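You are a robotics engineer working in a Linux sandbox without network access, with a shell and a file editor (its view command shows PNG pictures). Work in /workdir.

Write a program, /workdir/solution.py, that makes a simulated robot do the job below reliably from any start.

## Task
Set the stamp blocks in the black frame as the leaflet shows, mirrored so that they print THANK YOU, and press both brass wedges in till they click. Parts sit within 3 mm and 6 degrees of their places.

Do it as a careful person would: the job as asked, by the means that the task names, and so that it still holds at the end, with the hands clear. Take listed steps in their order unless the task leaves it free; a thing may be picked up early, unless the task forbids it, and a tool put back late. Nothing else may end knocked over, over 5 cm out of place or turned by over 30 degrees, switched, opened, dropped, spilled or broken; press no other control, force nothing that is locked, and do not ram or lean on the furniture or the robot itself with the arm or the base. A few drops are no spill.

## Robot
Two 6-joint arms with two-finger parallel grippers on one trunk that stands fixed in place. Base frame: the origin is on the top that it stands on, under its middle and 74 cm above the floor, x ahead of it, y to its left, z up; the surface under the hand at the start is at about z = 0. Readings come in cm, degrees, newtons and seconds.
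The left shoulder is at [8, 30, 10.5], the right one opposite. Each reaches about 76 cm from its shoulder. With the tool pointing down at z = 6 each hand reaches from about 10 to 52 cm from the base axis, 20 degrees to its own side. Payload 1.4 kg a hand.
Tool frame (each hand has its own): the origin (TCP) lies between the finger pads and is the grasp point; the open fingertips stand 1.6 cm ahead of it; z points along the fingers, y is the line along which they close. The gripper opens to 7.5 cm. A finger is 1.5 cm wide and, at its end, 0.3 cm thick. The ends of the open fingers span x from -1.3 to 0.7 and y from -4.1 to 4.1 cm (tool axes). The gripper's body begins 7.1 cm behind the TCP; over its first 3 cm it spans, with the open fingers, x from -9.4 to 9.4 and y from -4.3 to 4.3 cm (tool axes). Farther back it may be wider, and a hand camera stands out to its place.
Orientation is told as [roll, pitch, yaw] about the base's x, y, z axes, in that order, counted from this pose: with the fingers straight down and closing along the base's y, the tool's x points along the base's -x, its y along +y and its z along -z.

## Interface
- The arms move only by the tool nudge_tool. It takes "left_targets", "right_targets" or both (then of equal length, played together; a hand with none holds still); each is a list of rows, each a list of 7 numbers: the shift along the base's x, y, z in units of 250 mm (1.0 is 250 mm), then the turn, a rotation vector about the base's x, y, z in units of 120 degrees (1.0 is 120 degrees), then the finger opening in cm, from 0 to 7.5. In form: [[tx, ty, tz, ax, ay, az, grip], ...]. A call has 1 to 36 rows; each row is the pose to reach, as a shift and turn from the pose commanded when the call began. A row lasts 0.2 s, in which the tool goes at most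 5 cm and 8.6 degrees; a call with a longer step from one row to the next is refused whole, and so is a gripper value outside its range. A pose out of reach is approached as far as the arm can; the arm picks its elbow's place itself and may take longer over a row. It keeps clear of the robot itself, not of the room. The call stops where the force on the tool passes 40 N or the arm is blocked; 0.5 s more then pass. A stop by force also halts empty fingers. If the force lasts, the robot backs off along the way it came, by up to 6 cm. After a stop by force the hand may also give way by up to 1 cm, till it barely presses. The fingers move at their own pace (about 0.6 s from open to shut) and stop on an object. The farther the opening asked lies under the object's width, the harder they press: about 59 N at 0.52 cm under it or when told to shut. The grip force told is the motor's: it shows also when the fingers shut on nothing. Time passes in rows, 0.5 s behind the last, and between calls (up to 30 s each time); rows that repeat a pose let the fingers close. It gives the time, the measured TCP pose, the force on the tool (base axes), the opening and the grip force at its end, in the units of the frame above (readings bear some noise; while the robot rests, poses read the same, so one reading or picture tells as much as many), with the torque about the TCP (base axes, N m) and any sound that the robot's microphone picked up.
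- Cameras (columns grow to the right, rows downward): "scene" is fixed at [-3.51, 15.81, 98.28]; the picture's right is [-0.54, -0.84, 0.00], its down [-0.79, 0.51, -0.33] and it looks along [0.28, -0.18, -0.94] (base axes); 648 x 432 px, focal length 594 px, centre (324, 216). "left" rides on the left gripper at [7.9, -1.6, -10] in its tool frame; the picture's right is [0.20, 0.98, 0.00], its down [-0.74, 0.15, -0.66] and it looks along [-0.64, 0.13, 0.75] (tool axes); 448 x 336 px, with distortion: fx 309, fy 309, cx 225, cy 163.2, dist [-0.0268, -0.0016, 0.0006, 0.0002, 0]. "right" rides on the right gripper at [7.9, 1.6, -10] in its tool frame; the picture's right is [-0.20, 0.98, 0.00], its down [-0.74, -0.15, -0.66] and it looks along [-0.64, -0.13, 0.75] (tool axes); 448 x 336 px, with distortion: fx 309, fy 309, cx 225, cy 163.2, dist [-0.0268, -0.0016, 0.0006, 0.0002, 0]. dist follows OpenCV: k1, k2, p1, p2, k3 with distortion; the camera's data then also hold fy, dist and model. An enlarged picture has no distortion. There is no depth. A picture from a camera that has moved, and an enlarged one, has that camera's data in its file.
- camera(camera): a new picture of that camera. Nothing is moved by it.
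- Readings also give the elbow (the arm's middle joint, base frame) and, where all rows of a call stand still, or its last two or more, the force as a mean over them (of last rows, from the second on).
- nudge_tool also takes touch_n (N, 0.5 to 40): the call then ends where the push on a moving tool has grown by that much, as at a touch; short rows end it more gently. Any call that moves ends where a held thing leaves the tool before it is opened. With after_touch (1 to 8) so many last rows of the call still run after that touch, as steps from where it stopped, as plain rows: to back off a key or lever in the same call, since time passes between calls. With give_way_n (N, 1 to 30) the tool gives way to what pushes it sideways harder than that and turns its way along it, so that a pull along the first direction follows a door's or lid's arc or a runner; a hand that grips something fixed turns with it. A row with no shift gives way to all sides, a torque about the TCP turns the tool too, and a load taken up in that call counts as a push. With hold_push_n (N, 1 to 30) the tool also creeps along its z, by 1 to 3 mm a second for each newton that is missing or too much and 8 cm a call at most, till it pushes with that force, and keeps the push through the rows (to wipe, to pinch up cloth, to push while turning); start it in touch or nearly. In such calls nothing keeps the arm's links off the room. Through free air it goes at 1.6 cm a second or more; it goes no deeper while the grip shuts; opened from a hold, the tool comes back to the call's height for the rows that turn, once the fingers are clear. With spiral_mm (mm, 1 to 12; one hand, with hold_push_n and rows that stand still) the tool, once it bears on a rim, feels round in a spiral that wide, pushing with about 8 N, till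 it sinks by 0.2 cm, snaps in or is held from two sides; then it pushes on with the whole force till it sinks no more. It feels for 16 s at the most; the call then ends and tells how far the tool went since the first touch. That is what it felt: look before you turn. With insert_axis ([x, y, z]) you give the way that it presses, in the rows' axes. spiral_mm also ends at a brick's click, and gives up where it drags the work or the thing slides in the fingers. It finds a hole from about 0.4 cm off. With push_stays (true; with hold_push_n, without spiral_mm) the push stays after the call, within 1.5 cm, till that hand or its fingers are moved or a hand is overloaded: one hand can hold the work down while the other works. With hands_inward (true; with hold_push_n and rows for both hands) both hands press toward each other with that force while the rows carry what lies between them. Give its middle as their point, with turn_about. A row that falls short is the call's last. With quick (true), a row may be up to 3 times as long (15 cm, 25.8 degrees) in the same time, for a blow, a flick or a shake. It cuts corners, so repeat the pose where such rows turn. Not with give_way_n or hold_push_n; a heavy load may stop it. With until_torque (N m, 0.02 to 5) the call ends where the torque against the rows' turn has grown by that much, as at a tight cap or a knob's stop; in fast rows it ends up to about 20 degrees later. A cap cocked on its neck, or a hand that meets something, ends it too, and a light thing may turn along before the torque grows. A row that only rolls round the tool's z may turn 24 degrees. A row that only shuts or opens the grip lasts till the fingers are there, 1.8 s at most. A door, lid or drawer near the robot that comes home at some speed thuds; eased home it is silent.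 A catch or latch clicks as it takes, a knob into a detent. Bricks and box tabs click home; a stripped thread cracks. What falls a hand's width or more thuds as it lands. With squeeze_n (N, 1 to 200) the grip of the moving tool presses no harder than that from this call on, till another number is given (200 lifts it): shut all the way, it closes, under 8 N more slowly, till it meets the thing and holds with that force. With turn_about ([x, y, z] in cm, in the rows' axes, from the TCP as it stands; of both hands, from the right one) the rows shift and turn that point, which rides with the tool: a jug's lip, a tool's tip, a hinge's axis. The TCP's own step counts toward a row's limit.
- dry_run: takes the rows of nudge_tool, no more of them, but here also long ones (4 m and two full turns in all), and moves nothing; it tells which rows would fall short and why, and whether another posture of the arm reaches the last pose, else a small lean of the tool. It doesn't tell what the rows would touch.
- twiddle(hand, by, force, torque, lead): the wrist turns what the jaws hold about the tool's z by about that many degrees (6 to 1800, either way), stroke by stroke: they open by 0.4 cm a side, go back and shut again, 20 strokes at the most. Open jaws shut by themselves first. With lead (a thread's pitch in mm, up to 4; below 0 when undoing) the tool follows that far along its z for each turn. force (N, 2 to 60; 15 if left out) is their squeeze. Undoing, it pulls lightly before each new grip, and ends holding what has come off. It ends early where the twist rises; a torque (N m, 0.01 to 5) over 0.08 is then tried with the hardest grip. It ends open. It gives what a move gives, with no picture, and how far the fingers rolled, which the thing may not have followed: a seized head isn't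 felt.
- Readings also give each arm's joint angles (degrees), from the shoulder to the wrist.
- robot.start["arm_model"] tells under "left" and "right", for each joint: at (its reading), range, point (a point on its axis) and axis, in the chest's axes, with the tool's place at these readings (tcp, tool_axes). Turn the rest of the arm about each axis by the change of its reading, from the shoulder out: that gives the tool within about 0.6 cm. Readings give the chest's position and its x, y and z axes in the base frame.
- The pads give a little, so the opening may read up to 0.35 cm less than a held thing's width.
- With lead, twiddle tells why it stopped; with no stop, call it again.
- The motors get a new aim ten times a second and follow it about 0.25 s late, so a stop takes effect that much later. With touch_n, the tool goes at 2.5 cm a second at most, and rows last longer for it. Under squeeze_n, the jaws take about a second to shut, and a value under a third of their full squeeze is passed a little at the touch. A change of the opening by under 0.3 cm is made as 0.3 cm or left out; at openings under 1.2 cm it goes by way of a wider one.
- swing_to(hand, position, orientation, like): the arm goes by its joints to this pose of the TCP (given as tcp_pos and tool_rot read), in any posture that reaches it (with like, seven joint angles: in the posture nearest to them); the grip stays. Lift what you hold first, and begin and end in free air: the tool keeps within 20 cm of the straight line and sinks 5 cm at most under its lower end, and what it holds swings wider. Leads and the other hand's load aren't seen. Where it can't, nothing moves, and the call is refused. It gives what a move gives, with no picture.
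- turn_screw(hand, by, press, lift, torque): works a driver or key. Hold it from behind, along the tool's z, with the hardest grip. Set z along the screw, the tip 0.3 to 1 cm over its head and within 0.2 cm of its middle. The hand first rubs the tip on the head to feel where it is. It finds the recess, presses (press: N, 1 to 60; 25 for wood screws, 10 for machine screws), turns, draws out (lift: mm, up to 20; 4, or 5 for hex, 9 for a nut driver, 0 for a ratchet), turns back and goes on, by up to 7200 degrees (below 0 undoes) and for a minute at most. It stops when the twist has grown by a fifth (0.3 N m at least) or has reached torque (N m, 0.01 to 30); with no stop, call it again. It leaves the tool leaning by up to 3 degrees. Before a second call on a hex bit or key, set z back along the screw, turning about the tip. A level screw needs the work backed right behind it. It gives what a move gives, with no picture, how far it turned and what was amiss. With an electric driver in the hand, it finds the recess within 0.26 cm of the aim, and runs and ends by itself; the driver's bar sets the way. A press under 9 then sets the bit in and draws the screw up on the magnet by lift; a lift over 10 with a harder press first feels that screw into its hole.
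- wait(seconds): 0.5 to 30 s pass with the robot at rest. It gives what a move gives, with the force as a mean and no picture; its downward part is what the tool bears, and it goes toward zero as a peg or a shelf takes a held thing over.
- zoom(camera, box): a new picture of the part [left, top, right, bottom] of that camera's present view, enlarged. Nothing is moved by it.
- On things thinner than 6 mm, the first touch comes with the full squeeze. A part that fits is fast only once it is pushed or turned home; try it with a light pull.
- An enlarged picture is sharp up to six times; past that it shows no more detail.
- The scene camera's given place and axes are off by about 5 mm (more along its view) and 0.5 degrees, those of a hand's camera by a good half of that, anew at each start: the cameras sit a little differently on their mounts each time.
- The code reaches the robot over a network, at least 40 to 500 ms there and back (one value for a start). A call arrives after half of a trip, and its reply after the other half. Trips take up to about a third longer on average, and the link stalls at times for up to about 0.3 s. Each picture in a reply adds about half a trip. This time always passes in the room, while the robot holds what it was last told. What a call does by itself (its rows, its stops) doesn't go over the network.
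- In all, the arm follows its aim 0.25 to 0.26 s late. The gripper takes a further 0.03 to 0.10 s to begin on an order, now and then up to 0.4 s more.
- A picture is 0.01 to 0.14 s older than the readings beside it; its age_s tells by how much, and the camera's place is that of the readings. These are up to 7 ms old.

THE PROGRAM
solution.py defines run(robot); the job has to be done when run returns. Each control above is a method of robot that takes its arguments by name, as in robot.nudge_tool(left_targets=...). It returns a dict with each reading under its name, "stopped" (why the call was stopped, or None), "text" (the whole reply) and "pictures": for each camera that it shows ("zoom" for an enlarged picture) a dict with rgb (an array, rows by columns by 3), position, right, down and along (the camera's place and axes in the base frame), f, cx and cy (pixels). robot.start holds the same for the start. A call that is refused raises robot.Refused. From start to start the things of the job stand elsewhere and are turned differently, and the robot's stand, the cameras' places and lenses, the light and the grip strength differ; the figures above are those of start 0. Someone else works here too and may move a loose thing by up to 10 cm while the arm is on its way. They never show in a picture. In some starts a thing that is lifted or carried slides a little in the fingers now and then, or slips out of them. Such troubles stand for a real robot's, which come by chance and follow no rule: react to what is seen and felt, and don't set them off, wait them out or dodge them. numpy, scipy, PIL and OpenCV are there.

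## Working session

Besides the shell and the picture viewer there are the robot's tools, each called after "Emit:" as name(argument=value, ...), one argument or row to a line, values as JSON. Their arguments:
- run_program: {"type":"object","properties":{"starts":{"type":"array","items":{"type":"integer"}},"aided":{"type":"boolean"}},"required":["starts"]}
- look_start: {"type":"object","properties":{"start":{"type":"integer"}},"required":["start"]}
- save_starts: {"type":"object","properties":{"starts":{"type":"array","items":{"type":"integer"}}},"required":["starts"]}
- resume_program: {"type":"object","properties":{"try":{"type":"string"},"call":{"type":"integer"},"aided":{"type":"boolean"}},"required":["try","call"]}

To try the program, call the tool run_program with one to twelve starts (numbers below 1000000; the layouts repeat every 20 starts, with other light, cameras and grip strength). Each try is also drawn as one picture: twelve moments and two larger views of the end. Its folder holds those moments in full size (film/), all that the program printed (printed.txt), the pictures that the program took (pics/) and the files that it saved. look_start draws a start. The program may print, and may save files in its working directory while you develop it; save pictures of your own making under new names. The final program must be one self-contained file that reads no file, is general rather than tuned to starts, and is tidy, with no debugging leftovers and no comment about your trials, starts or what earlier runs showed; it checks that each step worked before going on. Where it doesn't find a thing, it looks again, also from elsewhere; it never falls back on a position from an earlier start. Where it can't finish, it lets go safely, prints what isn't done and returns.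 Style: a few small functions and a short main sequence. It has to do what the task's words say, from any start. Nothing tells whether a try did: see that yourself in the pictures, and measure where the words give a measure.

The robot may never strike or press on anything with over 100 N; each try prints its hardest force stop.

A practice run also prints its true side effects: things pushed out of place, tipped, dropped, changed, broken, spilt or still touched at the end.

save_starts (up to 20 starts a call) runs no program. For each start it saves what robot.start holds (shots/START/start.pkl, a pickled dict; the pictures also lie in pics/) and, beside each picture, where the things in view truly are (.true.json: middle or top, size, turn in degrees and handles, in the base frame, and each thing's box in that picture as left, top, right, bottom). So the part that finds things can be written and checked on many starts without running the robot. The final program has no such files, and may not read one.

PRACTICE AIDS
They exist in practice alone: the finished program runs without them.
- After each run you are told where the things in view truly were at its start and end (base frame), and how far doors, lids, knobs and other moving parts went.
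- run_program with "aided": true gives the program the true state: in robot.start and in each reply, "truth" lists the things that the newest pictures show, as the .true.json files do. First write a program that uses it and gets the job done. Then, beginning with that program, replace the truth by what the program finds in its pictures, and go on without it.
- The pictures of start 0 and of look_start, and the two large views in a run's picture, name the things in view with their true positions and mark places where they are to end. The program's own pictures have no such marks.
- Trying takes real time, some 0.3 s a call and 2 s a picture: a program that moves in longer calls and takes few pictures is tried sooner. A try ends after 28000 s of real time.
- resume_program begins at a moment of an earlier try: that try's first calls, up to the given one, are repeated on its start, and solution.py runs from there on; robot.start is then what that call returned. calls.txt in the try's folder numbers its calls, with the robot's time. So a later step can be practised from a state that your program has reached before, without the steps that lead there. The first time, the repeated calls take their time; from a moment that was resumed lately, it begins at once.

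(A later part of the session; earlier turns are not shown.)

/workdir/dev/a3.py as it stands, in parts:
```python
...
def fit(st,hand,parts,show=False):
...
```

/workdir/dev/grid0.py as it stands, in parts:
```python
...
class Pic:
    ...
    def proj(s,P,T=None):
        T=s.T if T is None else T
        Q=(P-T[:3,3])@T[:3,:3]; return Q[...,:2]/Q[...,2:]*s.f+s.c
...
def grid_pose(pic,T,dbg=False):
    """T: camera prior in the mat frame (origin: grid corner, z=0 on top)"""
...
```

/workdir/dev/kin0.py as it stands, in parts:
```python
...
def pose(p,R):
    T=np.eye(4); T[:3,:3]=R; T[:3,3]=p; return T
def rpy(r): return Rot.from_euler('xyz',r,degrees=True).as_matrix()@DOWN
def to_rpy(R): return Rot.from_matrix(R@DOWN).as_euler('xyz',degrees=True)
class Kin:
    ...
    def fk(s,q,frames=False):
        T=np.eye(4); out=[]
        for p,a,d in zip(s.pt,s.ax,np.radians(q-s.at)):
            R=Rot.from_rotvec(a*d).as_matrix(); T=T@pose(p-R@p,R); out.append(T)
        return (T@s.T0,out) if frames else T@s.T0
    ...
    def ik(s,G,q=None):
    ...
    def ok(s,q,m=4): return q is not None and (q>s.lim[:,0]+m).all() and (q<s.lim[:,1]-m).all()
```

```bash
cd /workdir; cat > dev/a4.py <<'EOF'
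from a3 import *
for ex in ([],['comp'],['back'],['dirn'],['lag'],['gain'],['sin'],['geo'],['comp','back'],['comp','geo'],['comp','sin'],['comp','geo','back','gain','dirn','lag']):
    parts=['off','cam','base']+ex
    r=np.array([fit(st,h,parts) for st in D for h in ('left','right')]); print(parts,np.round(r.mean(0)*100,1),np.round(r.max(0)*100,1))
for st in D:
    for h in ('left','right'): fit(st,h,['off','cam','base','comp','back'],True)
EOF
python3 dev/a4.py
```

```text
['off', 'cam', 'base'] [10.2 23. ] [14.  26.3]
['off', 'cam', 'base', 'comp'] [ 9. 21.] [13.4 25. ]
['off', 'cam', 'base', 'back'] [ 9.6 20.8] [13.2 25.4]
['off', 'cam', 'base', 'dirn'] [ 8.3 18.2] [ 9.4 22.4]
['off', 'cam', 'base', 'lag'] [ 9.1 19.7] [10.  23.4]
['off', 'cam', 'base', 'gain'] [ 9.  20.3] [10.7 24.3]
['off', 'cam', 'base', 'sin'] [ 8.8 20.3] [11.5 24.7]
['off', 'cam', 'base', 'geo'] [ 9.2 21.9] [12.2 27.3]
['off', 'cam', 'base', 'comp', 'back'] [ 9.1 20.2] [13.2 24.3]
['off', 'cam', 'base', 'comp', 'geo'] [ 9.1 19.6] [11.9 24. ]
['off', 'cam', 'base', 'comp', 'sin'] [ 8.6 20.2] [11.8 23.6]
['off', 'cam', 'base', 'comp', 'geo', 'back', 'gain', 'dirn', 'lag'] [ 8. 17.] [10.8 22.5]
    off [-1.01  0.37  0.42  0.36 -3.13 -2.26]    cam [-0.04  0.13  0.19 -0.1   0.01  0.02]    base [ 0.52  0.26 -0.07  0.15 -1.28  0.01]    comp [0.05 0.02 0.34 0.82 0.  ]    back [0.14 0.04 0.04]
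    off [ 0.47 -0.66  0.46  0.04  1.28  2.36]    cam [-0.24  0.55 -0.04 -0.06 -0.25 -0.07]    base [ 0.07  0.08 -0.29 -0.12 -0.32  0.  ]    comp [ 0.04 -0.08  0.38 -0.06  0.02]    back [0.12 0.1  0.52]
    off [ 0.57 -0.03  0.7   2.35  2.31 -0.07]    cam [ 0.14  0.18  0.18  0.09 -0.07 -0.04]    base [ 1.17 -0.07 -0.17 -0.06 -0.63 -0.01]    comp [ 0.03 -0.07  0.54  0.4   0.05]    back [-0.03  0.06  0.93]
    off [-0.52 -0.02  0.36 -1.7  -2.42 -1.43]    cam [-0.21  0.1  -0.06 -0.08  0.08 -0.06]    base [-0.64 -0.05 -0.28 -0.55 -1.01 -0.01]    comp [ 0.05 -0.09  0.3  -0.53  0.03]    back [0.1  0.12 0.71]
    off [ 0.54  0.08  0.81 -1.09  1.39  3.5 ]    cam [ 0.11  0.12 -0.25 -0.16  0.04 -0.09]    base [-0.21  0.1  -0.02 -0.05 -0.98 -0.01]    comp [ 0.04 -0.02  0.35  0.65  0.01]    back [0.14 0.04 0.21]
    off [-0.55  0.09  0.16 -1.13 -2.14 -2.15]    cam [ 0.19  0.36 -0.31  0.01 -0.45 -0.11]    base [-0.41 -0.2  -0.05 -0.48 -0.67 -0.01]    comp [ 0.03 -0.02  0.34 -0.26  0.02]    back [0.07 0.12 0.34]
    off [ 0.12 -0.12 -0.91  0.34  0.4   5.89]    cam [ 0.16 -0.24 -0.44 -0.21 -0.24 -0.05]    base [ 0.04  0.36 -0.4   0.15 -1.23 -0.  ]    comp [0.06 0.2  0.17 0.46 0.02]    back [0.05 0.07 0.26]
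    off [ 0.56 -0.21 -0.19  3.91  1.45 -0.73]    cam [-0.03  0.06  0.04 -0.31  0.07 -0.01]    base [ 1.41  0.05 -0.5  -0.22 -0.58  0.01]    comp [ 0.04 -0.03  0.48  0.19  0.  ]    back [0.12 0.09 0.03]
    off [-0.61  0.36 -0.49  0.82 -1.9  -1.54]    cam [ 0.09 -0.06  0.16 -0.36  0.07  0.05]    base [ 0.41 -0.02 -0.15  0.31 -1.16  0.01]    comp [0.03 0.15 0.49 0.98 0.01]    back [ 0.1  -0.04  0.27]
    off [-0.76 -0.44 -0.07 -3.93 -2.28  4.01]    cam [-0.07 -0.13  0.09 -0.01  0.05  0.12]    base [-1.86 -0.44  0.02 -0.42 -0.53 -0.01]    comp [ 0.04 -0.04  0.32  0.77  0.03]    back [0.06 0.03 0.57]
    off [ 0.35 -0.04 -0.34  0.93  0.7  -1.72]    cam [-0.03  0.05  0.33  0.16 -0.08  0.02]    base [ 0.82  0.05 -0.04  0.37 -0.67 -0.  ]    comp [0.04 0.09 0.36 0.12 0.02]    back [0.51 0.16 0.33]
    off [-0.39 -0.48  0.09 -0.58 -0.89  1.86]    cam [ 0.36 -0.26 -0.13 -0.26  0.38  0.08]    base [-0.18 -0.02 -0.26 -0.36 -0.47 -0.  ]    comp [ 0.03 -0.    0.27  0.42  0.02]    back [0.07 0.   0.38]
```

```bash
cd /workdir
cat > solution.py <<'EOF'
import sys, pickle, time
sys.path.insert(0,'/workdir/dev')
from kin0 import *; from grid0 import *
def run(robot):
    log=[]; hand='left'; K=Kin(robot.start,hand); tr=robot.start['truth']
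    cam=robot.start['pictures']['scene']
    def zoom(c,P,size,tag,T=None,pic=None):
        uv=pic.proj(np.array(P,float),T); z=(np.array(P)-(pic.T if T is None else T)[:3,3])@(pic.T if T is None else T)[:3,2]; h=size/2*pic.f/z
        H,W=pic.rgb.shape[:2]; hh=h*H/W
        try:
            p=robot.zoom(camera=c,box=[int(max(0,uv[0]-h)),int(max(0,uv[1]-hh)),int(min(W,uv[0]+h)),int(min(H,uv[1]+hh))])['pictures']['zoom']
            log.append(dict(tag=tag,pic=p,T=T,r=last))
        except robot.Refused as e: print(tag,e)
    def swing(T):
        robot.swing_to(hand=hand,position=list(T[:3,3]),orientation=list(to_rpy(T[:3,:3]))); return robot.wait(seconds=1)
    def grip(g):
        return robot.nudge_tool(left_targets=[[0,0,0,0,0,0,g]]*3)
    if abs(cam['position'][0]-7.65)<.1:
        sp=Pic(cam); p=np.array([33,28,30.]); v=p-cam['position']; v/=np.linalg.norm(v)
        z=np.array([1,0,0.]); z-=v*(z@v); z/=np.linalg.norm(z)
        swing(pose([33,30,18],rpy([0,-30,0])))
        for name,R in (('xz',np.c_[np.cross(v,z),v,z]),('zx',np.c_[np.cross(-v,z),-v,z]),('yz',np.c_[v,np.cross(z,v),z]),('zy',np.c_[-v,np.cross(z,-v),z])):
            p2=p+z*10
            if not K.ok(K.ik(pose(p2,R))): print('no',name); continue
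            last=swing(pose(p2,R))
            for g in (7.5,0):
                last=grip(g)
                zoom('scene',p2-z*8,42,name+str(g),pic=sp); zoom('scene',p2-z*3,17,name+str(g),pic=sp)
    elif abs(cam['position'][0]+3.51)<.1:
        mc=[t for t in tr if t['name']=='craft mat'][0]['centre']
        M=pose([mc[0]-10,mc[1]+22,.6],Rot.from_euler('z',-90,degrees=True).as_matrix())
        def view(P,yaws,size,tag,dz=6,back=3,lean=0):
            nonlocal last
            for yaw in yaws:
                R=rpy([0,0,yaw])@Rot.from_euler('y',lean,degrees=True).as_matrix(); T=pose(np.array(P)+[0,0,dz]+rpy([0,0,yaw])[:,0]*back,R)
                if not K.ok(K.ik(T)): print('no',tag,yaw); continue
                last=swing(T); pic=Pic(robot.camera(camera=hand)['pictures'][hand]); g=grid_pose(pic,np.linalg.inv(M)@pic.T)
                print(tag,yaw,g[1]['frac'],g[1]['margin'])
                for Q,s in size: zoom(hand,np.array(P)+Q,s,tag,M@g[0],pic)
        last=None
        view([18.1,13.7,1.3],(-150,-114,-60,-24,20),[([0,0,0],5)],'wedge',7,1)
        view([21.8,18,1.9],(-125,-80,10),[([0,0,0],5)],'T',7,1)
        view([26,-1,2.8],(-150,-90,0,40),[([0,0,0],16),([2.2,4,0],5),([-2.2,-4.5,0],5),([2.2,-4.5,0],5)],'frame',7,1)
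        hand='right'; K=Kin(robot.start,hand)
        robot.swing_to(hand='left',position=[36,30,12],orientation=[0,0,0])
        view([26,-1,2.8],(90,),[([0,0,0],16),([2.2,4,0],5),([-2.2,-4.5,0],5),([2.2,-4.5,0],5)],'frame',7,1)
    else:
        fr=[t for t in tr if t['name']=='stamp frame'][0]['centre']
        T=pose([fr[0],fr[1],8],rpy([0,0,-90])); r=swing(T); off=np.zeros(3)
        def step(d,n=1):
            r=robot.nudge_tool(left_targets=[list(np.array(d)/25)+[0,0,0,7.5]]*n); off[:]+=d
            print(np.round(off,2),np.round(np.array(r['left_tcp_pos'])-T[:3,3],2),r['left_tool_rot'],r['left_joint angles'],r['left_contact_force'],r['time_s'])
            return np.array(r['left_tcp_pos'])-T[:3,3]
        for ax in range(3):
            for s in [1]*6+[-1]*8: step(np.eye(3)[ax]*s*.08)
        rng=np.random.default_rng(0)
        for k in range(5):
            goal=rng.normal(0,.4,3); print('goal',np.round(goal,2)); m=step(goal-off)
            for j in range(4): m=step(goal-m)
    pickle.dump((robot.start,log),open('log.pkl','wb'))
EOF
```

```text
(no output)
```

Emit:
run_program(
  starts=[0,13,3],
  aided=true,
)

```text
start 0: the program ran to its end; ended at 60 s after 68 calls; force stops 0; side effects: none; picture: runs/006_start0/film.png
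truly, at the start (base frame, cm): letter block middle [36.7, -5.6, 1.9], turned -54.0 degrees; letter block middle [34.1, 2.4, 1.9], turned -87.0 degrees; letter block middle [43.3, -20.1, 1.3], turned 151.0 degrees; letter block middle [18.1, -0.9, 1.9], turned 25.0 degrees; letter block middle [21.8, 18.0, 1.9], turned -170.0 degrees; flower block middle [27.5, -24.1, 1.9], turned 175.0 degrees; letter block middle [33.0, 9.8, 1.9], turned 106.0 degrees; letter block middle [34.0, -23.9, 1.9], turned -107.0 degrees; letter block middle [18.5, 4.7, 1.9], turned 103.0 degrees; heart block middle [12.7, -16.4, 0.8], turned -3.0 degrees; brass wedge middle [18.1, 13.7, 1.3], turned 66.0 degrees; brass wedge middle [28.5, 22.5, 1.3], turned 24.0 degrees; leaflet middle [55.8, 7.2, 13.3], turned -97.0 degrees; craft mat middle [27.5, -1.0, 0.3], turned -90.0 degrees; stamp frame middle [26.0, -1.0, 1.7], turned -90.0 degrees
truly, at the end (base frame, cm): letter block middle [36.7, -5.6, 1.9], turned -54.0 degrees; letter block middle [34.1, 2.4, 1.9], turned -87.0 degrees; letter block middle [43.3, -20.1, 1.3], turned 151.0 degrees; letter block middle [18.1, -0.9, 1.9], turned 25.0 degrees; letter block middle [21.8, 18.0, 1.9], turned -170.0 degrees; letter block middle [33.0, 9.8, 1.9], turned 106.0 degrees; letter block middle [18.5, 4.7, 1.9], turned 103.0 degrees; heart block middle [12.7, -16.4, 0.8], turned -3.0 degrees; brass wedge middle [18.1, 13.7, 1.3], turned 66.0 degrees; brass wedge middle [28.5, 22.5, 1.3], turned 24.0 degrees; stamp frame middle [26.0, -1.0, 1.7], turned -90.0 degrees; craft mat middle [27.5, -1.0, 0.3], turned -90.0 degrees; leaflet middle [55.8, 7.2, 13.3], turned -97.0 degrees
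wedge -150 0.9574380165289256 0.34074895970440544
wedge -114 0.9644444444444444 0.12154085520628125
wedge -60 0.9278038952316991 0.48162652068990025
wedge -24 0.7808510638297872 0.4677889343030042
wedge 20 0.8744101633393829 0.5821411749560538
T -125 0.9500134372480517 0.3850364731330601
T -80 0.9053072625698324 0.4358462978434687
T 10 0.9512941831338714 0.39883484566447236
frame -150 0.942154255319149 0.36793103381724995
frame -90 0.9265054528212423 0.2553810461795585
frame 0 0.9642058165548099 0.3474297520025618
frame 40 0.928937728937729 0.337457357870073
frame 90 0.8341260404280618 0.22418845752144628

start 13: the program crashed; ended at 4 s after 3 calls; force stops 0; side effects: none; picture: runs/006_start13/film.png
truly, at the start (base frame, cm): letter block middle [40.6, 1.5, 1.9], turned 143.0 degrees; letter block middle [47.8, -15.2, 0.8], turned 84.0 degrees; letter block middle [35.3, -10.5, 1.9], turned 135.0 degrees; letter block middle [34.1, 8.3, 1.9], turned 32.0 degrees; letter block middle [39.1, 27.4, 1.3], turned 72.0 degrees; flower block middle [42.0, -24.9, 1.9], turned 137.0 degrees; letter block middle [46.7, 13.3, 1.3], turned -116.0 degrees; letter block middle [23.3, 11.8, 1.9], turned -10.0 degrees; letter block middle [31.6, -22.1, 1.9], turned -9.0 degrees; heart block middle [28.0, -15.3, 1.9], turned 81.0 degrees; brass wedge middle [29.4, 24.1, 0.9], turned 90.0 degrees; brass wedge middle [23.3, -10.1, 1.3], turned 69.0 degrees; stamp frame middle [31.0, -1.0, 1.7], turned -90.0 degrees; craft mat middle [32.5, -1.0, 0.3], turned -90.0 degrees; leaflet middle [59.6, -0.3, 13.3], turned -91.0 degrees
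truly, at the end (base frame, cm): letter block middle [40.6, 1.5, 1.9], turned 143.0 degrees; letter block middle [47.8, -15.2, 0.8], turned 84.0 degrees; letter block middle [35.3, -10.5, 1.9], turned 135.0 degrees; letter block middle [34.1, 8.3, 1.9], turned 32.0 degrees; letter block middle [39.1, 27.4, 1.3], turned 72.0 degrees; flower block middle [42.0, -24.9, 1.9], turned 137.0 degrees; letter block middle [46.7, 13.3, 1.3], turned -116.0 degrees; letter block middle [23.3, 11.8, 1.9], turned -10.0 degrees; letter block middle [31.6, -22.1, 1.9], turned -9.0 degrees; heart block middle [28.0, -15.3, 1.9], turned 81.0 degrees; brass wedge middle [29.4, 24.1, 0.9], turned 90.0 degrees; brass wedge middle [23.3, -10.1, 1.3], turned 69.0 degrees; stamp frame middle [31.0, -1.0, 1.7], turned -90.0 degrees; craft mat middle [32.5, -1.0, 0.3], turned -90.0 degrees; leaflet middle [59.6, -0.3, 13.3], turned -91.0 degrees
Traceback (most recent call last):
  File "solution.py", line 25, in run
    last=swing(pose(p2,R))
  File "solution.py", line 15, in swing
    robot.swing_to(hand=hand,position=list(T[:3,3]),orientation=list(to_rpy(T[:3,:3]))); return robot.wait(seconds=1)
    ~~~~~~~~~~~~~~^^^^^^^^^^^^^^^^^^^^^^^^^^^^^^^^^^^^^^^^^^^^^^^^^^^^^^^^^^^^^^^^^^^^^
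Refused: it found no way there; nothing moved

start 3: the program ran to its end; ended at 82 s after 69 calls; force stops 0; side effects: none; picture: runs/006_start3/film.png
truly, at the start (base frame, cm): letter block middle [37.2, 8.7, 1.9], turned -63.0 degrees; letter block middle [35.0, -1.0, 1.9], turned 116.0 degrees; letter block middle [38.5, 23.9, 1.9], turned -89.0 degrees; letter block middle [18.0, -6.0, 1.9], turned 35.0 degrees; letter block middle [33.9, 26.9, 1.9], turned 22.0 degrees; flower block middle [25.9, -13.7, 1.9], turned 106.0 degrees; letter block middle [32.9, -7.7, 1.9], turned -47.0 degrees; letter block middle [23.8, -4.8, 1.9], turned 10.0 degrees; heart block middle [22.2, -12.8, 1.9], turned 97.0 degrees; brass wedge middle [16.9, 15.9, 1.3], turned 99.0 degrees; brass wedge middle [20.2, 12.5, 1.3], turned -88.0 degrees; leaflet middle [58.4, 8.3, 13.3], turned -79.0 degrees; craft mat middle [27.5, 4.0, 0.3], turned -90.0 degrees; stamp frame middle [26.0, 4.0, 1.7], turned -90.0 degrees
truly, at the end (base frame, cm): letter block middle [35.0, -1.0, 1.9], turned 116.0 degrees; letter block middle [38.5, 23.9, 1.9], turned -89.0 degrees; letter block middle [18.0, -6.0, 1.9], turned 35.0 degrees; letter block middle [33.9, 26.9, 1.9], turned 22.0 degrees; flower block middle [25.9, -13.7, 1.9], turned 106.0 degrees; letter block middle [32.9, -7.7, 1.9], turned -47.0 degrees; letter block middle [23.8, -4.8, 1.9], turned 10.0 degrees; heart block middle [22.2, -12.8, 1.9], turned 97.0 degrees; brass wedge middle [16.9, 15.9, 1.3], turned 99.0 degrees; brass wedge middle [20.2, 12.5, 1.3], turned -88.0 degrees; stamp frame middle [26.0, 4.0, 1.7], turned -90.0 degrees; craft mat middle [27.5, 4.0, 0.3], turned -90.0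 degrees; leaflet middle [58.4, 8.3, 13.3], turned -79.0 degrees
9.5, 69.4, 89.7, -33.2] [-1.3, 2.4, -0.8] 59.8
[ 0.06 -0.23  0.02] [ 0.06 -0.2   0.26] [0.0, -0.6, -89.9] [56.6, 20.7, 0.0, 89.5, 69.3, 89.7, -33.3] [-0.5, 0.9, 0.6] 61.0
[ 0.05 -0.24 -0.1 ] [-0.03 -0.16  0.05] [-0.2, -0.3, -89.9] [56.7, 20.9, 0.0, 89.9, 69.1, 89.7, -33.2] [-0.2, -1.1, 0.6] 62.1
[ 0.12 -0.3  -0.  ] [ 0.01 -0.04  0.11] [-0.3, -0.2, -89.8] [56.5, 20.9, 0.0, 89.8, 69.3, 89.7, -33.3] [-2.1, 2.4, -2.1] 63.3
[ 0.15 -0.47  0.03] [ 0.06 -0.23  0.06] [-0.2, -0.3, -89.9] [56.7, 21.1, 0.0, 89.5, 69.2, 89.7, -33.2] [-1.3, 1.6, -0.7] 64.5
goal [ 0.52  0.38 -0.28]
[ 0.52  0.38 -0.28] [ 0.4   0.46 -0.42] [-0.5, 0.1, -89.7] [55.5, 20.9, 0.0, 90.9, 68.5, 89.7, -34.2] [1.5, -2.5, -0.3] 65.6
[ 0.64  0.3  -0.14] [ 0.48  0.37 -0.28] [-0.4, 0.0, -89.7] [55.5, 21.0, 0.0, 90.5, 68.7, 89.7, -34.2] [-2.6, 2.8, -1.5] 66.8
[ 0.68  0.31 -0.14] [ 0.52  0.35 -0.28] [-0.3, -0.1, -89.7] [55.5, 21.0, 0.0, 90.5, 68.6, 89.7, -34.2] [-0.6, 0.5, -0.1] 67.9
[ 0.69  0.34 -0.15] [ 0.52  0.35 -0.27] [-0.3, -0.1, -89.7] [55.5, 21.0, 0.0, 90.5, 68.6, 89.7, -34.2] [-0.7, 0.5, -1.1] 69.0
[ 0.69  0.36 -0.16] [ 0.5   0.36 -0.25] [-0.3, -0.1, -89.7] [55.5, 21.0, 0.0, 90.5, 68.7, 89.7, -34.2] [-0.3, -0.6, -0.2] 70.3
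goal [-0.51 -0.25  0.02]
[-0.51 -0.25  0.02] [-0.46 -0.33 -0.14] [-0.2, -0.2, -89.9] [57.4, 20.9, 0.0, 90.3, 68.8, 89.7, -32.5] [0.8, -0.8, 0.9] 71.5
[-0.55 -0.17  0.17] [-0.49 -0.29  0.06] [-0.2, -0.3, -89.9] [57.4, 20.5, 0.0, 90.3, 69.0, 89.7, -32.5] [2.3, -1.7, -0.3] 72.6
[-0.57 -0.13  0.13] [-0.5  -0.27 -0.05] [-0.2, -0.2, -89.9] [57.4, 20.6, 0.0, 90.5, 68.8, 89.7, -32.5] [1.1, -1.4, 0.6] 73.9
[-0.57 -0.11  0.2 ] [-0.42 -0.21  0.06] [-0.1, -0.4, -89.8] [57.2, 20.4, 0.0, 90.5, 68.8, 89.7, -32.6] [0.9, -1.0, 1.7] 75.0
[-0.66 -0.15  0.15] [-0.66 -0.24  0.09] [-0.2, -0.2, -89.9] [57.6, 20.3, 0.0, 90.5, 69.1, 89.7, -32.3] [0.6, -1.5, -1.9] 76.1
goal [-0.93 -0.09 -0.5 ]
[-0.93 -0.09 -0.5 ] [-1.    0.01 -0.53] [-0.5, 0.3, -89.9] [57.8, 20.2, 0.0, 92.3, 68.1, 89.7, -32.1] [0.9, -1.8, 0.7] 77.3
[-0.86 -0.19 -0.47] [-1.01  0.04 -0.53] [-0.6, 0.4, -89.9] [57.8, 20.2, 0.0, 92.2, 68.1, 89.7, -32.1] [0.7, 0.4, 0.0] 78.4
[-0.78 -0.31 -0.44] [-0.89 -0.07 -0.4 ] [-0.4, 0.1, -89.9] [57.8, 20.2, 0.0, 91.8, 68.2, 89.7, -32.1] [-0.9, 1.9, 0.0] 79.6
[-0.82 -0.33 -0.53] [-0.9  -0.21 -0.42] [-0.3, -0.2, -89.9] [57.9, 20.2, 0.0, 91.9, 67.9, 89.7, -32.0] [0.2, -1.2, 0.7] 80.8
[-0.85 -0.21 -0.61] [-0.95 -0.08 -0.57] [-0.4, 0.0, -89.8] [57.8, 20.2, 0.0, 92.2, 67.8, 89.7, -32.0] [1.1, -1.0, 0.4] 82.0
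```

```bash
cd /workdir; head -42 runs/006_start3/printed.txt | cut -c1-100 | awk 'NR<=14 || NR>28'; python3 - <<'EOF'
import pickle,numpy as np
from PIL import Image
s,log=pickle.load(open('/workdir/runs/006_start0/log.pkl','rb'))
print([(i,L['tag'],L['pic']['rgb'].shape[:2]) for i,L in enumerate(log)][:12])
W=Image.new('RGB',(448*4,336*2))
for k in range(8): W.paste(Image.fromarray(log[k]['pic']['rgb']),((k%4)*448,(k//4)*336))
W.save('/workdir/pics/m.png')
EOF
```

```text
[0.08 0.   0.  ] [-0.13  0.04 -0.17] [-0.6, 0.1, -89.7] [56.6, 21.0, 0.0, 90.2, 69.2, 89.6, -33.1] [
[0.16 0.   0.  ] [-0.13  0.03 -0.17] [-0.5, 0.1, -89.7] [56.6, 21.0, 0.0, 90.2, 69.1, 89.6, -33.1] [
[0.24 0.   0.  ] [-0.02  0.11 -0.15] [-0.5, 0.1, -89.7] [56.4, 21.0, 0.0, 90.2, 69.2, 89.6, -33.3] [
[0.32 0.   0.  ] [-0.02  0.1  -0.15] [-0.5, 0.1, -89.7] [56.4, 21.0, 0.0, 90.2, 69.1, 89.6, -33.3] [
[0.4 0.  0. ] [ 0.16  0.05 -0.01] [-0.4, -0.1, -89.7] [56.2, 21.0, 0.0, 89.9, 69.2, 89.6, -33.5] [-0
[0.48 0.   0.  ] [ 0.24  0.   -0.01] [-0.2, -0.3, -89.7] [56.1, 21.0, 0.0, 89.9, 69.0, 89.6, -33.6] 
[0.4 0.  0. ] [0.21 0.03 0.  ] [-0.3, -0.2, -89.7] [56.2, 21.0, 0.0, 89.9, 69.1, 89.6, -33.6] [-0.2,
[0.32 0.   0.  ] [0.21 0.03 0.  ] [-0.3, -0.2, -89.7] [56.2, 21.0, 0.0, 89.9, 69.1, 89.6, -33.6] [0.
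[0.24 0.   0.  ] [ 0.17  0.   -0.01] [-0.3, -0.2, -89.8] [56.3, 21.0, 0.0, 89.9, 69.1, 89.6, -33.5] 
[0.16 0.   0.  ] [ 0.15  0.02 -0.03] [-0.3, -0.2, -89.8] [56.3, 21.0, 0.0, 89.9, 69.1, 89.6, -33.5] 
[0.08 0.   0.  ] [ 0.11 -0.03 -0.04] [-0.3, -0.2, -89.9] [56.4, 21.0, 0.0, 89.9, 69.1, 89.6, -33.5] 
[-0.  0.  0.] [-0.11  0.05 -0.11] [-0.5, 0.1, -89.9] [56.6, 20.9, 0.0, 90.3, 69.2, 89.6, -33.3] [2.9
[-0.08  0.    0.  ] [-0.14  0.05 -0.15] [-0.5, 0.1, -89.9] [56.6, 20.9, 0.0, 90.4, 69.1, 89.6, -33.4
[-0.16  0.    0.  ] [-0.24  0.02 -0.12] [-0.5, 0.1, -90.0] [56.8, 20.8, 0.0, 90.4, 69.2, 89.6, -33.2
[-0.16 -0.16  0.08] [-0.2  -0.16  0.1 ] [-0.2, -0.4, -90.0] [56.9, 20.5, 0.0, 90.2, 69.0, 89.6, -33.
[-0.16 -0.16  0.16] [-0.19 -0.18  0.09] [-0.1, -0.4, -90.0] [56.9, 20.5, 0.0, 90.2, 68.9, 89.6, -33.
[-0.16 -0.16  0.24] [-0.24 -0.17  0.13] [-0.2, -0.4, -89.9] [57.0, 20.5, 0.0, 90.1, 69.1, 89.6, -33.
[-0.16 -0.16  0.32] [-0.14 -0.21  0.3 ] [-0.1, -0.5, -89.9] [56.9, 20.5, 0.0, 89.7, 69.3, 89.7, -33.
[-0.16 -0.16  0.4 ] [-0.16 -0.23  0.37] [-0.1, -0.5, -89.9] [56.9, 20.5, 0.0, 89.6, 69.5, 89.7, -33.
[-0.16 -0.16  0.48] [-0.2  -0.27  0.44] [-0.1, -0.5, -89.9] [57.0, 20.6, 0.0, 89.3, 69.7, 89.7, -32.
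[-0.16 -0.16  0.4 ] [-0.15 -0.31  0.45] [0.0, -0.7, -89.9] [57.0, 20.5, 0.0, 89.4, 69.5, 89.7, -33.0
[-0.16 -0.16  0.32] [-0.16 -0.28  0.45] [0.0, -0.6, -89.9] [57.0, 20.5, 0.0, 89.4, 69.6, 89.7, -33.0
[-0.16 -0.16  0.24] [-0.2  -0.25  0.37] [-0.1, -0.5, -89.9] [57.0, 20.6, 0.0, 89.5, 69.6, 89.7, -33.
[-0.16 -0.16  0.16] [-0.2  -0.32  0.34] [0.0, -0.6, -90.0] [57.0, 20.6, 0.0, 89.6, 69.4, 89.7, -32.9
[-0.16 -0.16  0.08] [-0.19 -0.23  0.38] [-0.1, -0.5, -89.9] [57.0, 20.6, 0.0, 89.5, 69.5, 89.7, -33.
[-0.16 -0.16 -0.  ] [-0.23 -0.19  0.23] [-0.1, -0.4, -89.9] [57.0, 20.6, 0.0, 89.9, 69.2, 89.7, -32.
[-0.16 -0.16 -0.08] [-0.21 -0.25  0.15] [-0.2, -0.4, -89.9] [57.0, 20.7, 0.0, 89.9, 69.1, 89.7, -33.
[-0.16 -0.16 -0.16] [-0.23 -0.15 -0.03] [-0.2, -0.3, -89.9] [56.9, 20.7, 0.0, 90.3, 68.9, 89.7, -33.
[(0, 'wedge', (333, 448)), (1, 'wedge', (333, 448)), (2, 'wedge', (333, 448)), (3, 'wedge', (333, 448)), (4, 'wedge', (333, 448)), (5, 'T', (333, 448)), (6, 'T', (333, 448)), (7, 'T', (333, 448)), (8, 'frame', (333, 448)), (9, 'frame', (333, 448)), (10, 'frame', (333, 448)), (11, 'frame', (333, 448))]
```

View /workdir/pics/m.png

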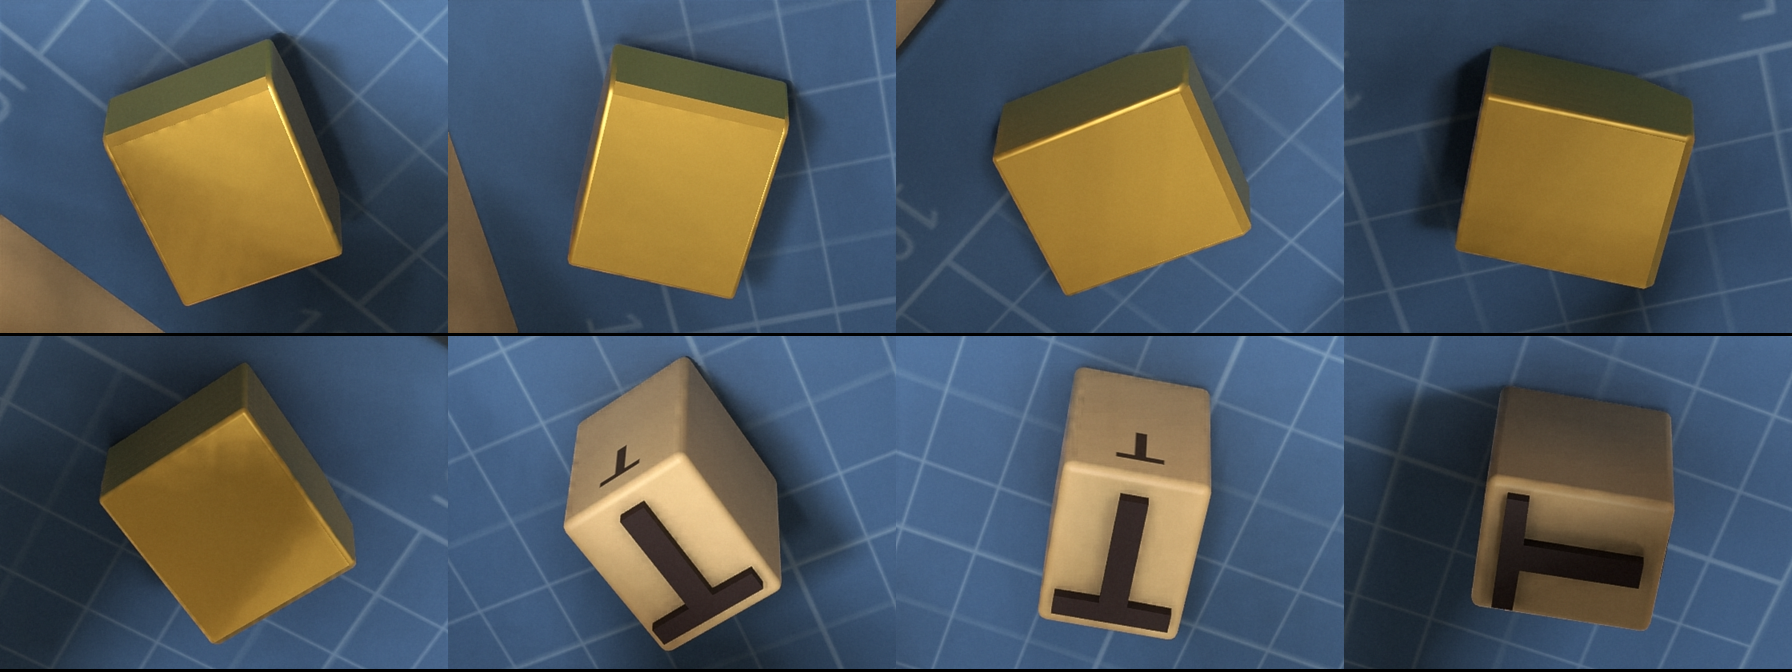

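```bash
cd /workdir
cat > solution.py <<'EOF'
import sys, pickle, time
sys.path.insert(0,'/workdir/dev')
from kin0 import *; from grid0 import *
def run(robot):
    log=[]; hand='left'; K=Kin(robot.start,hand); tr=robot.start['truth']
    cam=robot.start['pictures']['scene']
    def zoom(c,P,size,tag,T=None,pic=None):
        uv=pic.proj(np.array(P,float),T); z=(np.array(P)-(pic.T if T is None else T)[:3,3])@(pic.T if T is None else T)[:3,2]; h=size/2*pic.f/z
        H,W=pic.rgb.shape[:2]; hh=h*H/W
        try:
            p=robot.zoom(camera=c,box=[int(max(0,uv[0]-h)),int(max(0,uv[1]-hh)),int(min(W,uv[0]+h)),int(min(H,uv[1]+hh))])['pictures']['zoom']
            log.append(dict(tag=tag,pic=p,T=T,r=last))
        except robot.Refused as e: print(tag,e)
    cmd=pose([36,30,13],rpy([0,0,0])); robot.swing_to(hand=hand,position=[36,30,13],orientation=[0,0,0]); q=K.ik(cmd)
    def go(G,grip):
        nonlocal cmd,q
        q1=K.ik(G); n=2
        while True:
            Ts=[K.fk(q+(q1-q)*i/n) for i in range(n+1)]
            if all(np.linalg.norm(b[:3,3]-a[:3,3])<4.5 and Rot.from_matrix(b[:3,:3]@a[:3,:3].T).magnitude()<np.radians(8) for a,b in zip(Ts,Ts[1:])): break
            n+=1
        Ts=Ts+[Ts[-1]]*3
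        rows=[list((T[:3,3]-cmd[:3,3])/25)+list(np.degrees(Rot.from_matrix(T[:3,:3]@cmd[:3,:3].T).as_rotvec())/120)+[grip] for T in Ts[1:]]
        r=robot.nudge_tool(**{hand+'_targets':rows}); cmd=Ts[-1]; q=q1
        return r
    sp=Pic(cam); p=np.array([36,20,32.]); v=p-cam['position']; v/=np.linalg.norm(v)
    z=np.array([1,-.3,0.]); z-=v*(z@v); z/=np.linalg.norm(z)
    go(pose([36,30,28],rpy([0,-45,0])),7.5)
    for name,R in (('xz',np.c_[np.cross(v,z),v,z]),('yz',np.c_[v,np.cross(z,v),z]),('zx',np.c_[np.cross(-v,z),-v,z])):
        p2=p+z*4; print(name,K.ik(pose(p2,R)))
        if not K.ok(K.ik(pose(p2,R)),0): print('no',name); continue
        for g in (7.5,2):
            last=go(pose(p2,R),g)
            zoom('scene',p2-z*8,42,name+str(g),pic=sp); zoom('scene',p2-z*3,15,name+str(g),pic=sp)
    pickle.dump((robot.start,log),open('log.pkl','wb'))
EOF
python3 - <<'EOF'
import pickle,numpy as np,sys,cv2
sys.path.insert(0,'/workdir/dev')
from grid0 import *; from kin0 import *
s,log=pickle.load(open('/workdir/runs/006_start0/log.pkl','rb'))
from PIL import Image
W=Image.new('RGB',(448*4,336*2))
for k,i in enumerate((12,13,14,15,17,19,25,27)): W.paste(Image.fromarray(log[i]['pic']['rgb']),((k%4)*448,(k//4)*336))
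W.save('/workdir/pics/m.png')
K=Kin(s,'left'); cam=pickle.load(open('/workdir/shots/13/start.pkl','rb'))['pictures']['scene']
p=np.array([36,20,32.]); v=p-cam['position']; v/=np.linalg.norm(v)
z=np.array([1,-.3,0.]); z-=v*(z@v); z/=np.linalg.norm(z)
for name,R in (('xz',np.c_[np.cross(v,z),v,z]),('yz',np.c_[v,np.cross(z,v),z]),('zx',np.c_[np.cross(-v,z),-v,z])): print(K.ik(pose(p+z*4,R)),Pic(cam).proj(p+4*z))
print(K.ik(pose([36,30,28],rpy([0,-45,0]))))
EOF
```

```text
[  3.65677085 -32.36458677 144.63764723 -37.05108832  70.38874303
  67.41100779] [173.87789863  75.84098719]
[ 20.87528687 -37.53864627 142.33759362 -28.72110347  87.07822623
 -26.9246975 ] [173.87789863  75.84098719]
[  26.49192419  -30.35278159  152.77173654  -46.3368236    92.52990654
 -118.27529698] [173.87789863  75.84098719]
[-5.84857796e-03 -1.72863643e+01  9.15995412e+01  6.06888718e+01
  8.99884643e+01  3.70826727e-03]
```

View /workdir/pics/m.png

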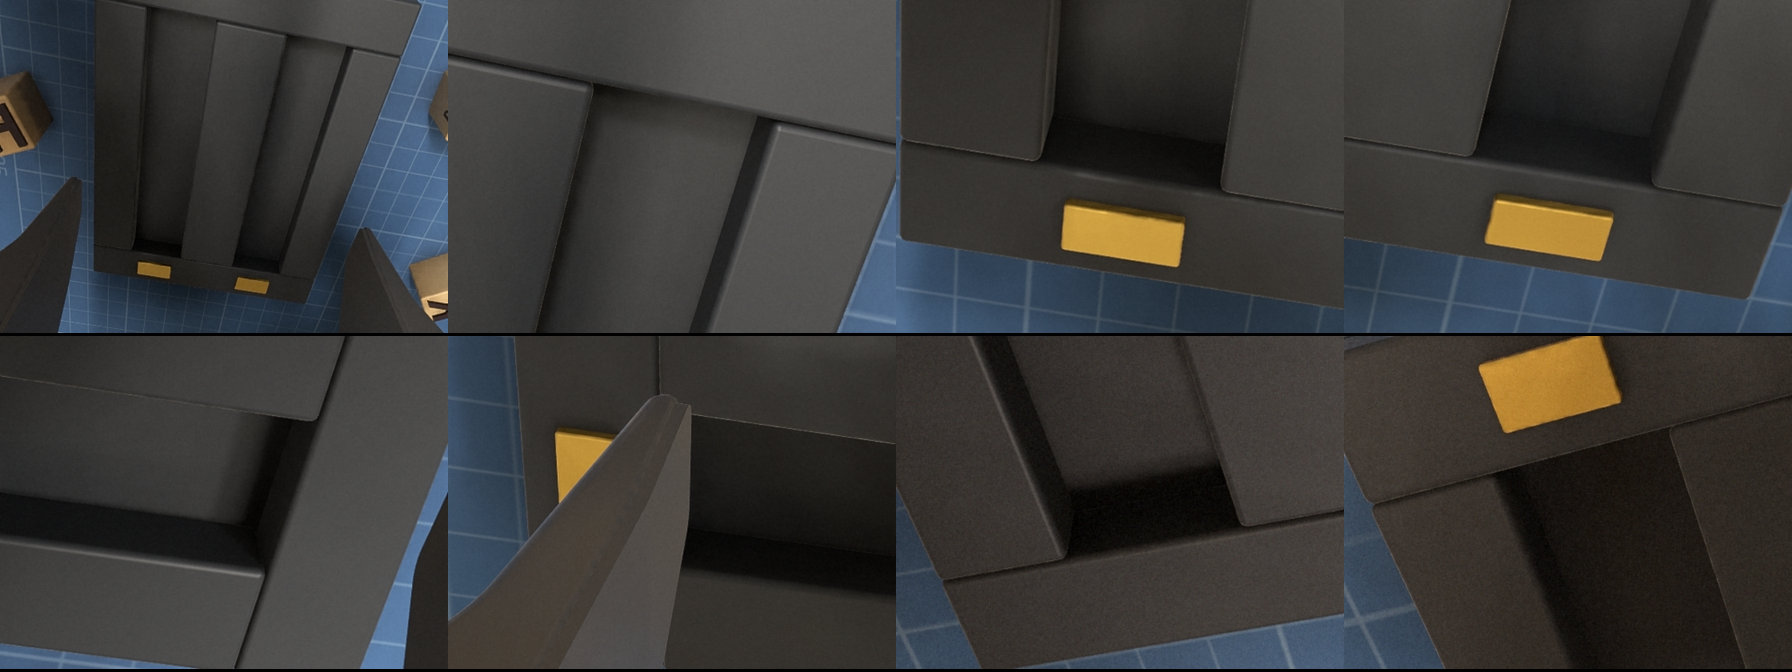

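Emit:
run_program(
  starts=[13],
  aided=true,
)

```text
start 13: the program ran to its end; ended at 23 s after 14 calls; force stops 0; side effects: none; picture: runs/007_start13/film.png
truly, at the start (base frame, cm): letter block middle [40.6, 1.5, 1.9], turned 143.0 degrees; letter block middle [47.8, -15.2, 0.8], turned 84.0 degrees; letter block middle [35.3, -10.5, 1.9], turned 135.0 degrees; letter block middle [34.1, 8.3, 1.9], turned 32.0 degrees; letter block middle [39.1, 27.4, 1.3], turned 72.0 degrees; flower block middle [42.0, -24.9, 1.9], turned 137.0 degrees; letter block middle [46.7, 13.3, 1.3], turned -116.0 degrees; letter block middle [23.3, 11.8, 1.9], turned -10.0 degrees; letter block middle [31.6, -22.1, 1.9], turned -9.0 degrees; heart block middle [28.0, -15.3, 1.9], turned 81.0 degrees; brass wedge middle [29.4, 24.1, 0.9], turned 90.0 degrees; brass wedge middle [23.3, -10.1, 1.3], turned 69.0 degrees; stamp frame middle [31.0, -1.0, 1.7], turned -90.0 degrees; craft mat middle [32.5, -1.0, 0.3], turned -90.0 degrees; leaflet middle [59.6, -0.3, 13.3], turned -91.0 degrees
truly, at the end (base frame, cm): letter block middle [40.6, 1.5, 1.9], turned 143.0 degrees; letter block middle [47.8, -15.2, 0.8], turned 84.0 degrees; letter block middle [35.3, -10.5, 1.9], turned 135.0 degrees; letter block middle [34.1, 8.3, 1.9], turned 32.0 degrees; letter block middle [39.1, 27.4, 1.3], turned 72.0 degrees; flower block middle [42.0, -24.9, 1.9], turned 137.0 degrees; letter block middle [46.7, 13.3, 1.3], turned -116.0 degrees; letter block middle [23.3, 11.8, 1.9], turned -10.0 degrees; letter block middle [31.6, -22.1, 1.9], turned -9.0 degrees; heart block middle [28.0, -15.3, 1.9], turned 81.0 degrees; brass wedge middle [29.4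, 24.1, 0.9], turned 90.0 degrees; brass wedge middle [23.3, -10.1, 1.3], turned 69.0 degrees; stamp frame middle [31.0, -1.0, 1.7], turned -90.0 degrees; craft mat middle [32.5, -1.0, 0.3], turned -90.0 degrees; leaflet middle [59.6, -0.3, 13.3], turned -91.0 degrees
xz [  3.69526342 -32.36003182 144.64172682 -37.06106573  70.43239981
  67.39130833]
yz [ 20.91121189 -37.5276819  142.32970918 -28.72840306  87.11953748
 -26.94295775]
zx [  26.5343861   -30.34164069  152.76868166  -46.34996355   92.57746221
 -118.29521355]
no zx
```

```bash
cd /workdir; cat > dev/a5.py <<'EOF'
import pickle,numpy as np,sys,cv2
sys.path.insert(0,'/workdir/dev')
from grid0 import *; from kin0 import *
s,log=pickle.load(open('/workdir/runs/007_start13/log.pkl','rb'))
out=[]
for L in log:
    r=L['r']; T=pose(r['left_tcp_pos'],rpy(r['left_tool_rot'])); pic=Pic(L['pic'])
    big=pic.f<2000
    if L['tag'] not in ('xz7.5','yz7.5','yz2') or (L['tag']=='yz2' and big): continue
    sc=20 if big else 60; a0,z0=((-13,-24) if big else (-5,-7))
    u,v=np.meshgrid(np.arange(560)/sc+a0,np.arange(600)/sc+z0)
    if L['tag'][:2]=='xz': P=np.stack([u,0*u-(0 if big else 3.9),v],-1)
    else: P=np.stack([0*u,u,v],-1)
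    uv=pic.proj(P@T[:3,:3].T+T[:3,3]).astype('f4')
    im=cv2.remap(pic.rgb,uv[...,0],uv[...,1],cv2.INTER_CUBIC); im=((im/255.)**.6*255).astype('u1')
    st=5 if big else 1
    for k in range(-25,26,st):
        c=(255,0,0) if k==0 else (0,255,255)
        x=int((k-a0)*sc); y=int((k-z0)*sc)
        if 0<=x<560: im[::4,x]=c; cv2.putText(im,str(k),(x+2,12),0,.4,(255,255,0))
        if 0<=y<600: im[y,::4]=c; cv2.putText(im,str(k),(2,y-2),0,.4,(255,255,0))
    out.append(im)
cv2.imwrite('/workdir/pics/m.png',np.hstack(out[:4])[...,::-1])
EOF
python3 dev/a5.py
```

```text
(no output)
```

View /workdir/pics/m.png

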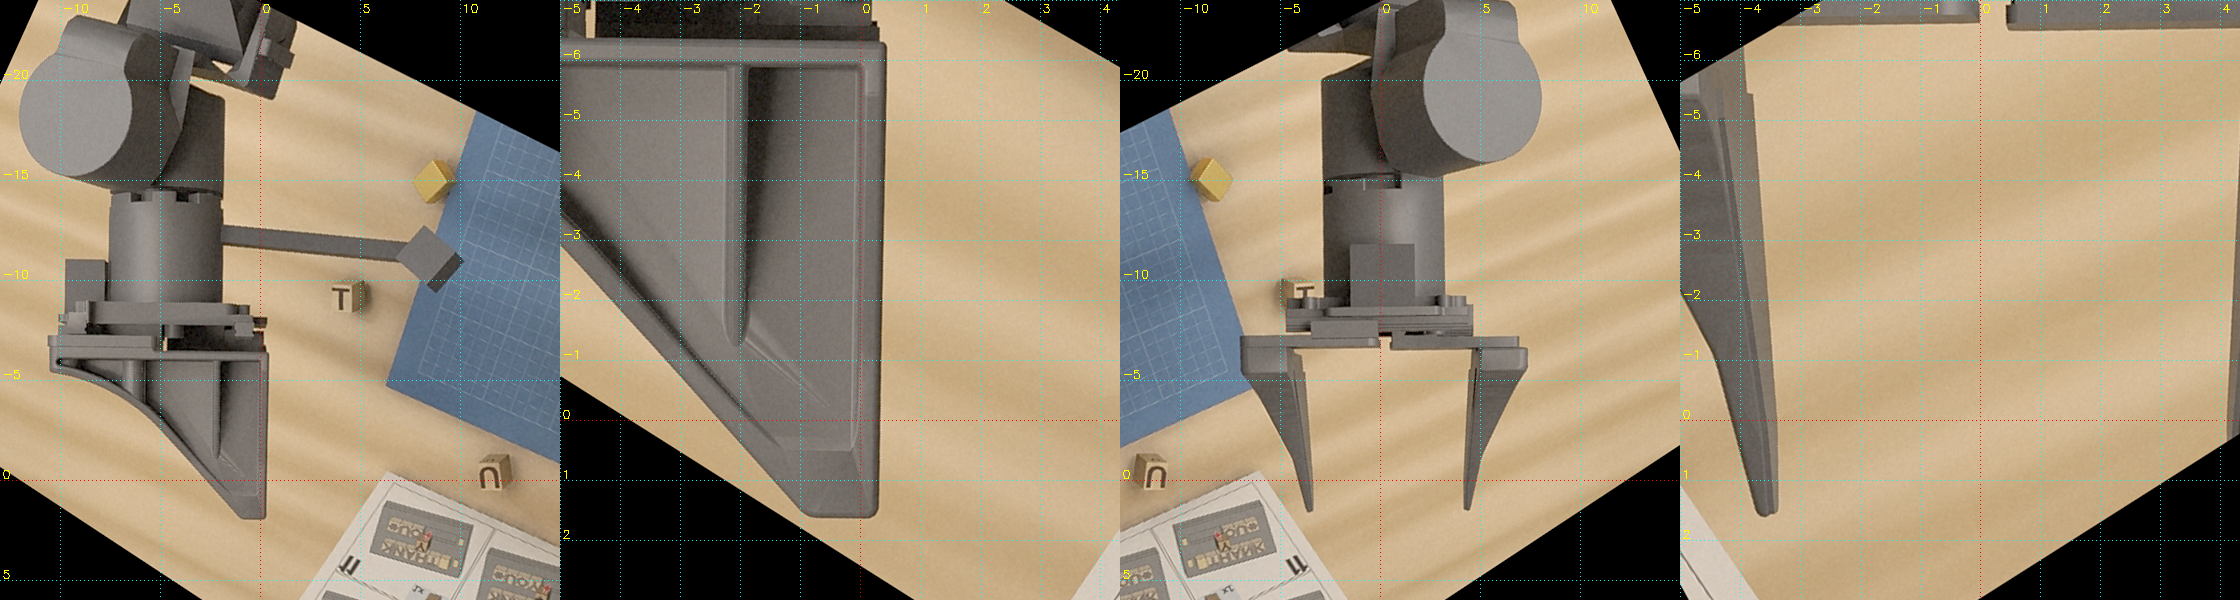

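```bash
cd /workdir
cat > dev/a6.py <<'EOF'
import pickle,numpy as np,sys,cv2
sys.path.insert(0,'/workdir/dev')
from grid0 import *; from kin0 import *
s,log=pickle.load(open('/workdir/runs/006_start0/log.pkl','rb'))
def rect(L,z,x0,y0,w,h,sc):
    # frame coords: fx along base -y, fy along base +x
    u,v=np.meshgrid(np.arange(int(w*sc))/sc+x0,y0+h-np.arange(int(h*sc))/sc)
    pic=Pic(L['pic']); uv=pic.proj(np.stack([26+v,-1-u,0*u+z],-1),L['T']).astype('f4')
    im=cv2.remap(pic.rgb,uv[...,0],uv[...,1],cv2.INTER_CUBIC); im=np.clip(im*2.0,0,255).astype('u1')
    for a in (-6.3,-4.8,4.8,6.3,5.2,5.9):
        x=int(round((a-x0)*sc))
        if 0<=x<im.shape[1]: im[::6,x]=(255,0,0)
    for a in (-4.8,-3.3,-1.1,1.1,3.3,4.8,1.5,2.9,-1.5,-2.9):
        y=int(round((y0+h-a)*sc))
        if 0<=y<im.shape[0]: im[y,::6]=(255,0,0)
    return im
z=float(sys.argv[1])
rows=[[rect(log[i],z,-6.6,0.3,4.5,4.8,80) for i in (9,13,17,21,25)],[rect(log[i],z,2.2,0.3,4.5,4.8,80) for i in (11,15,19,23,27)]]
cv2.imwrite('/workdir/pics/m.png',np.vstack([np.hstack(r) for r in rows])[...,::-1])
EOF
python3 dev/a6.py 2.7
```

```text
(no output)
```

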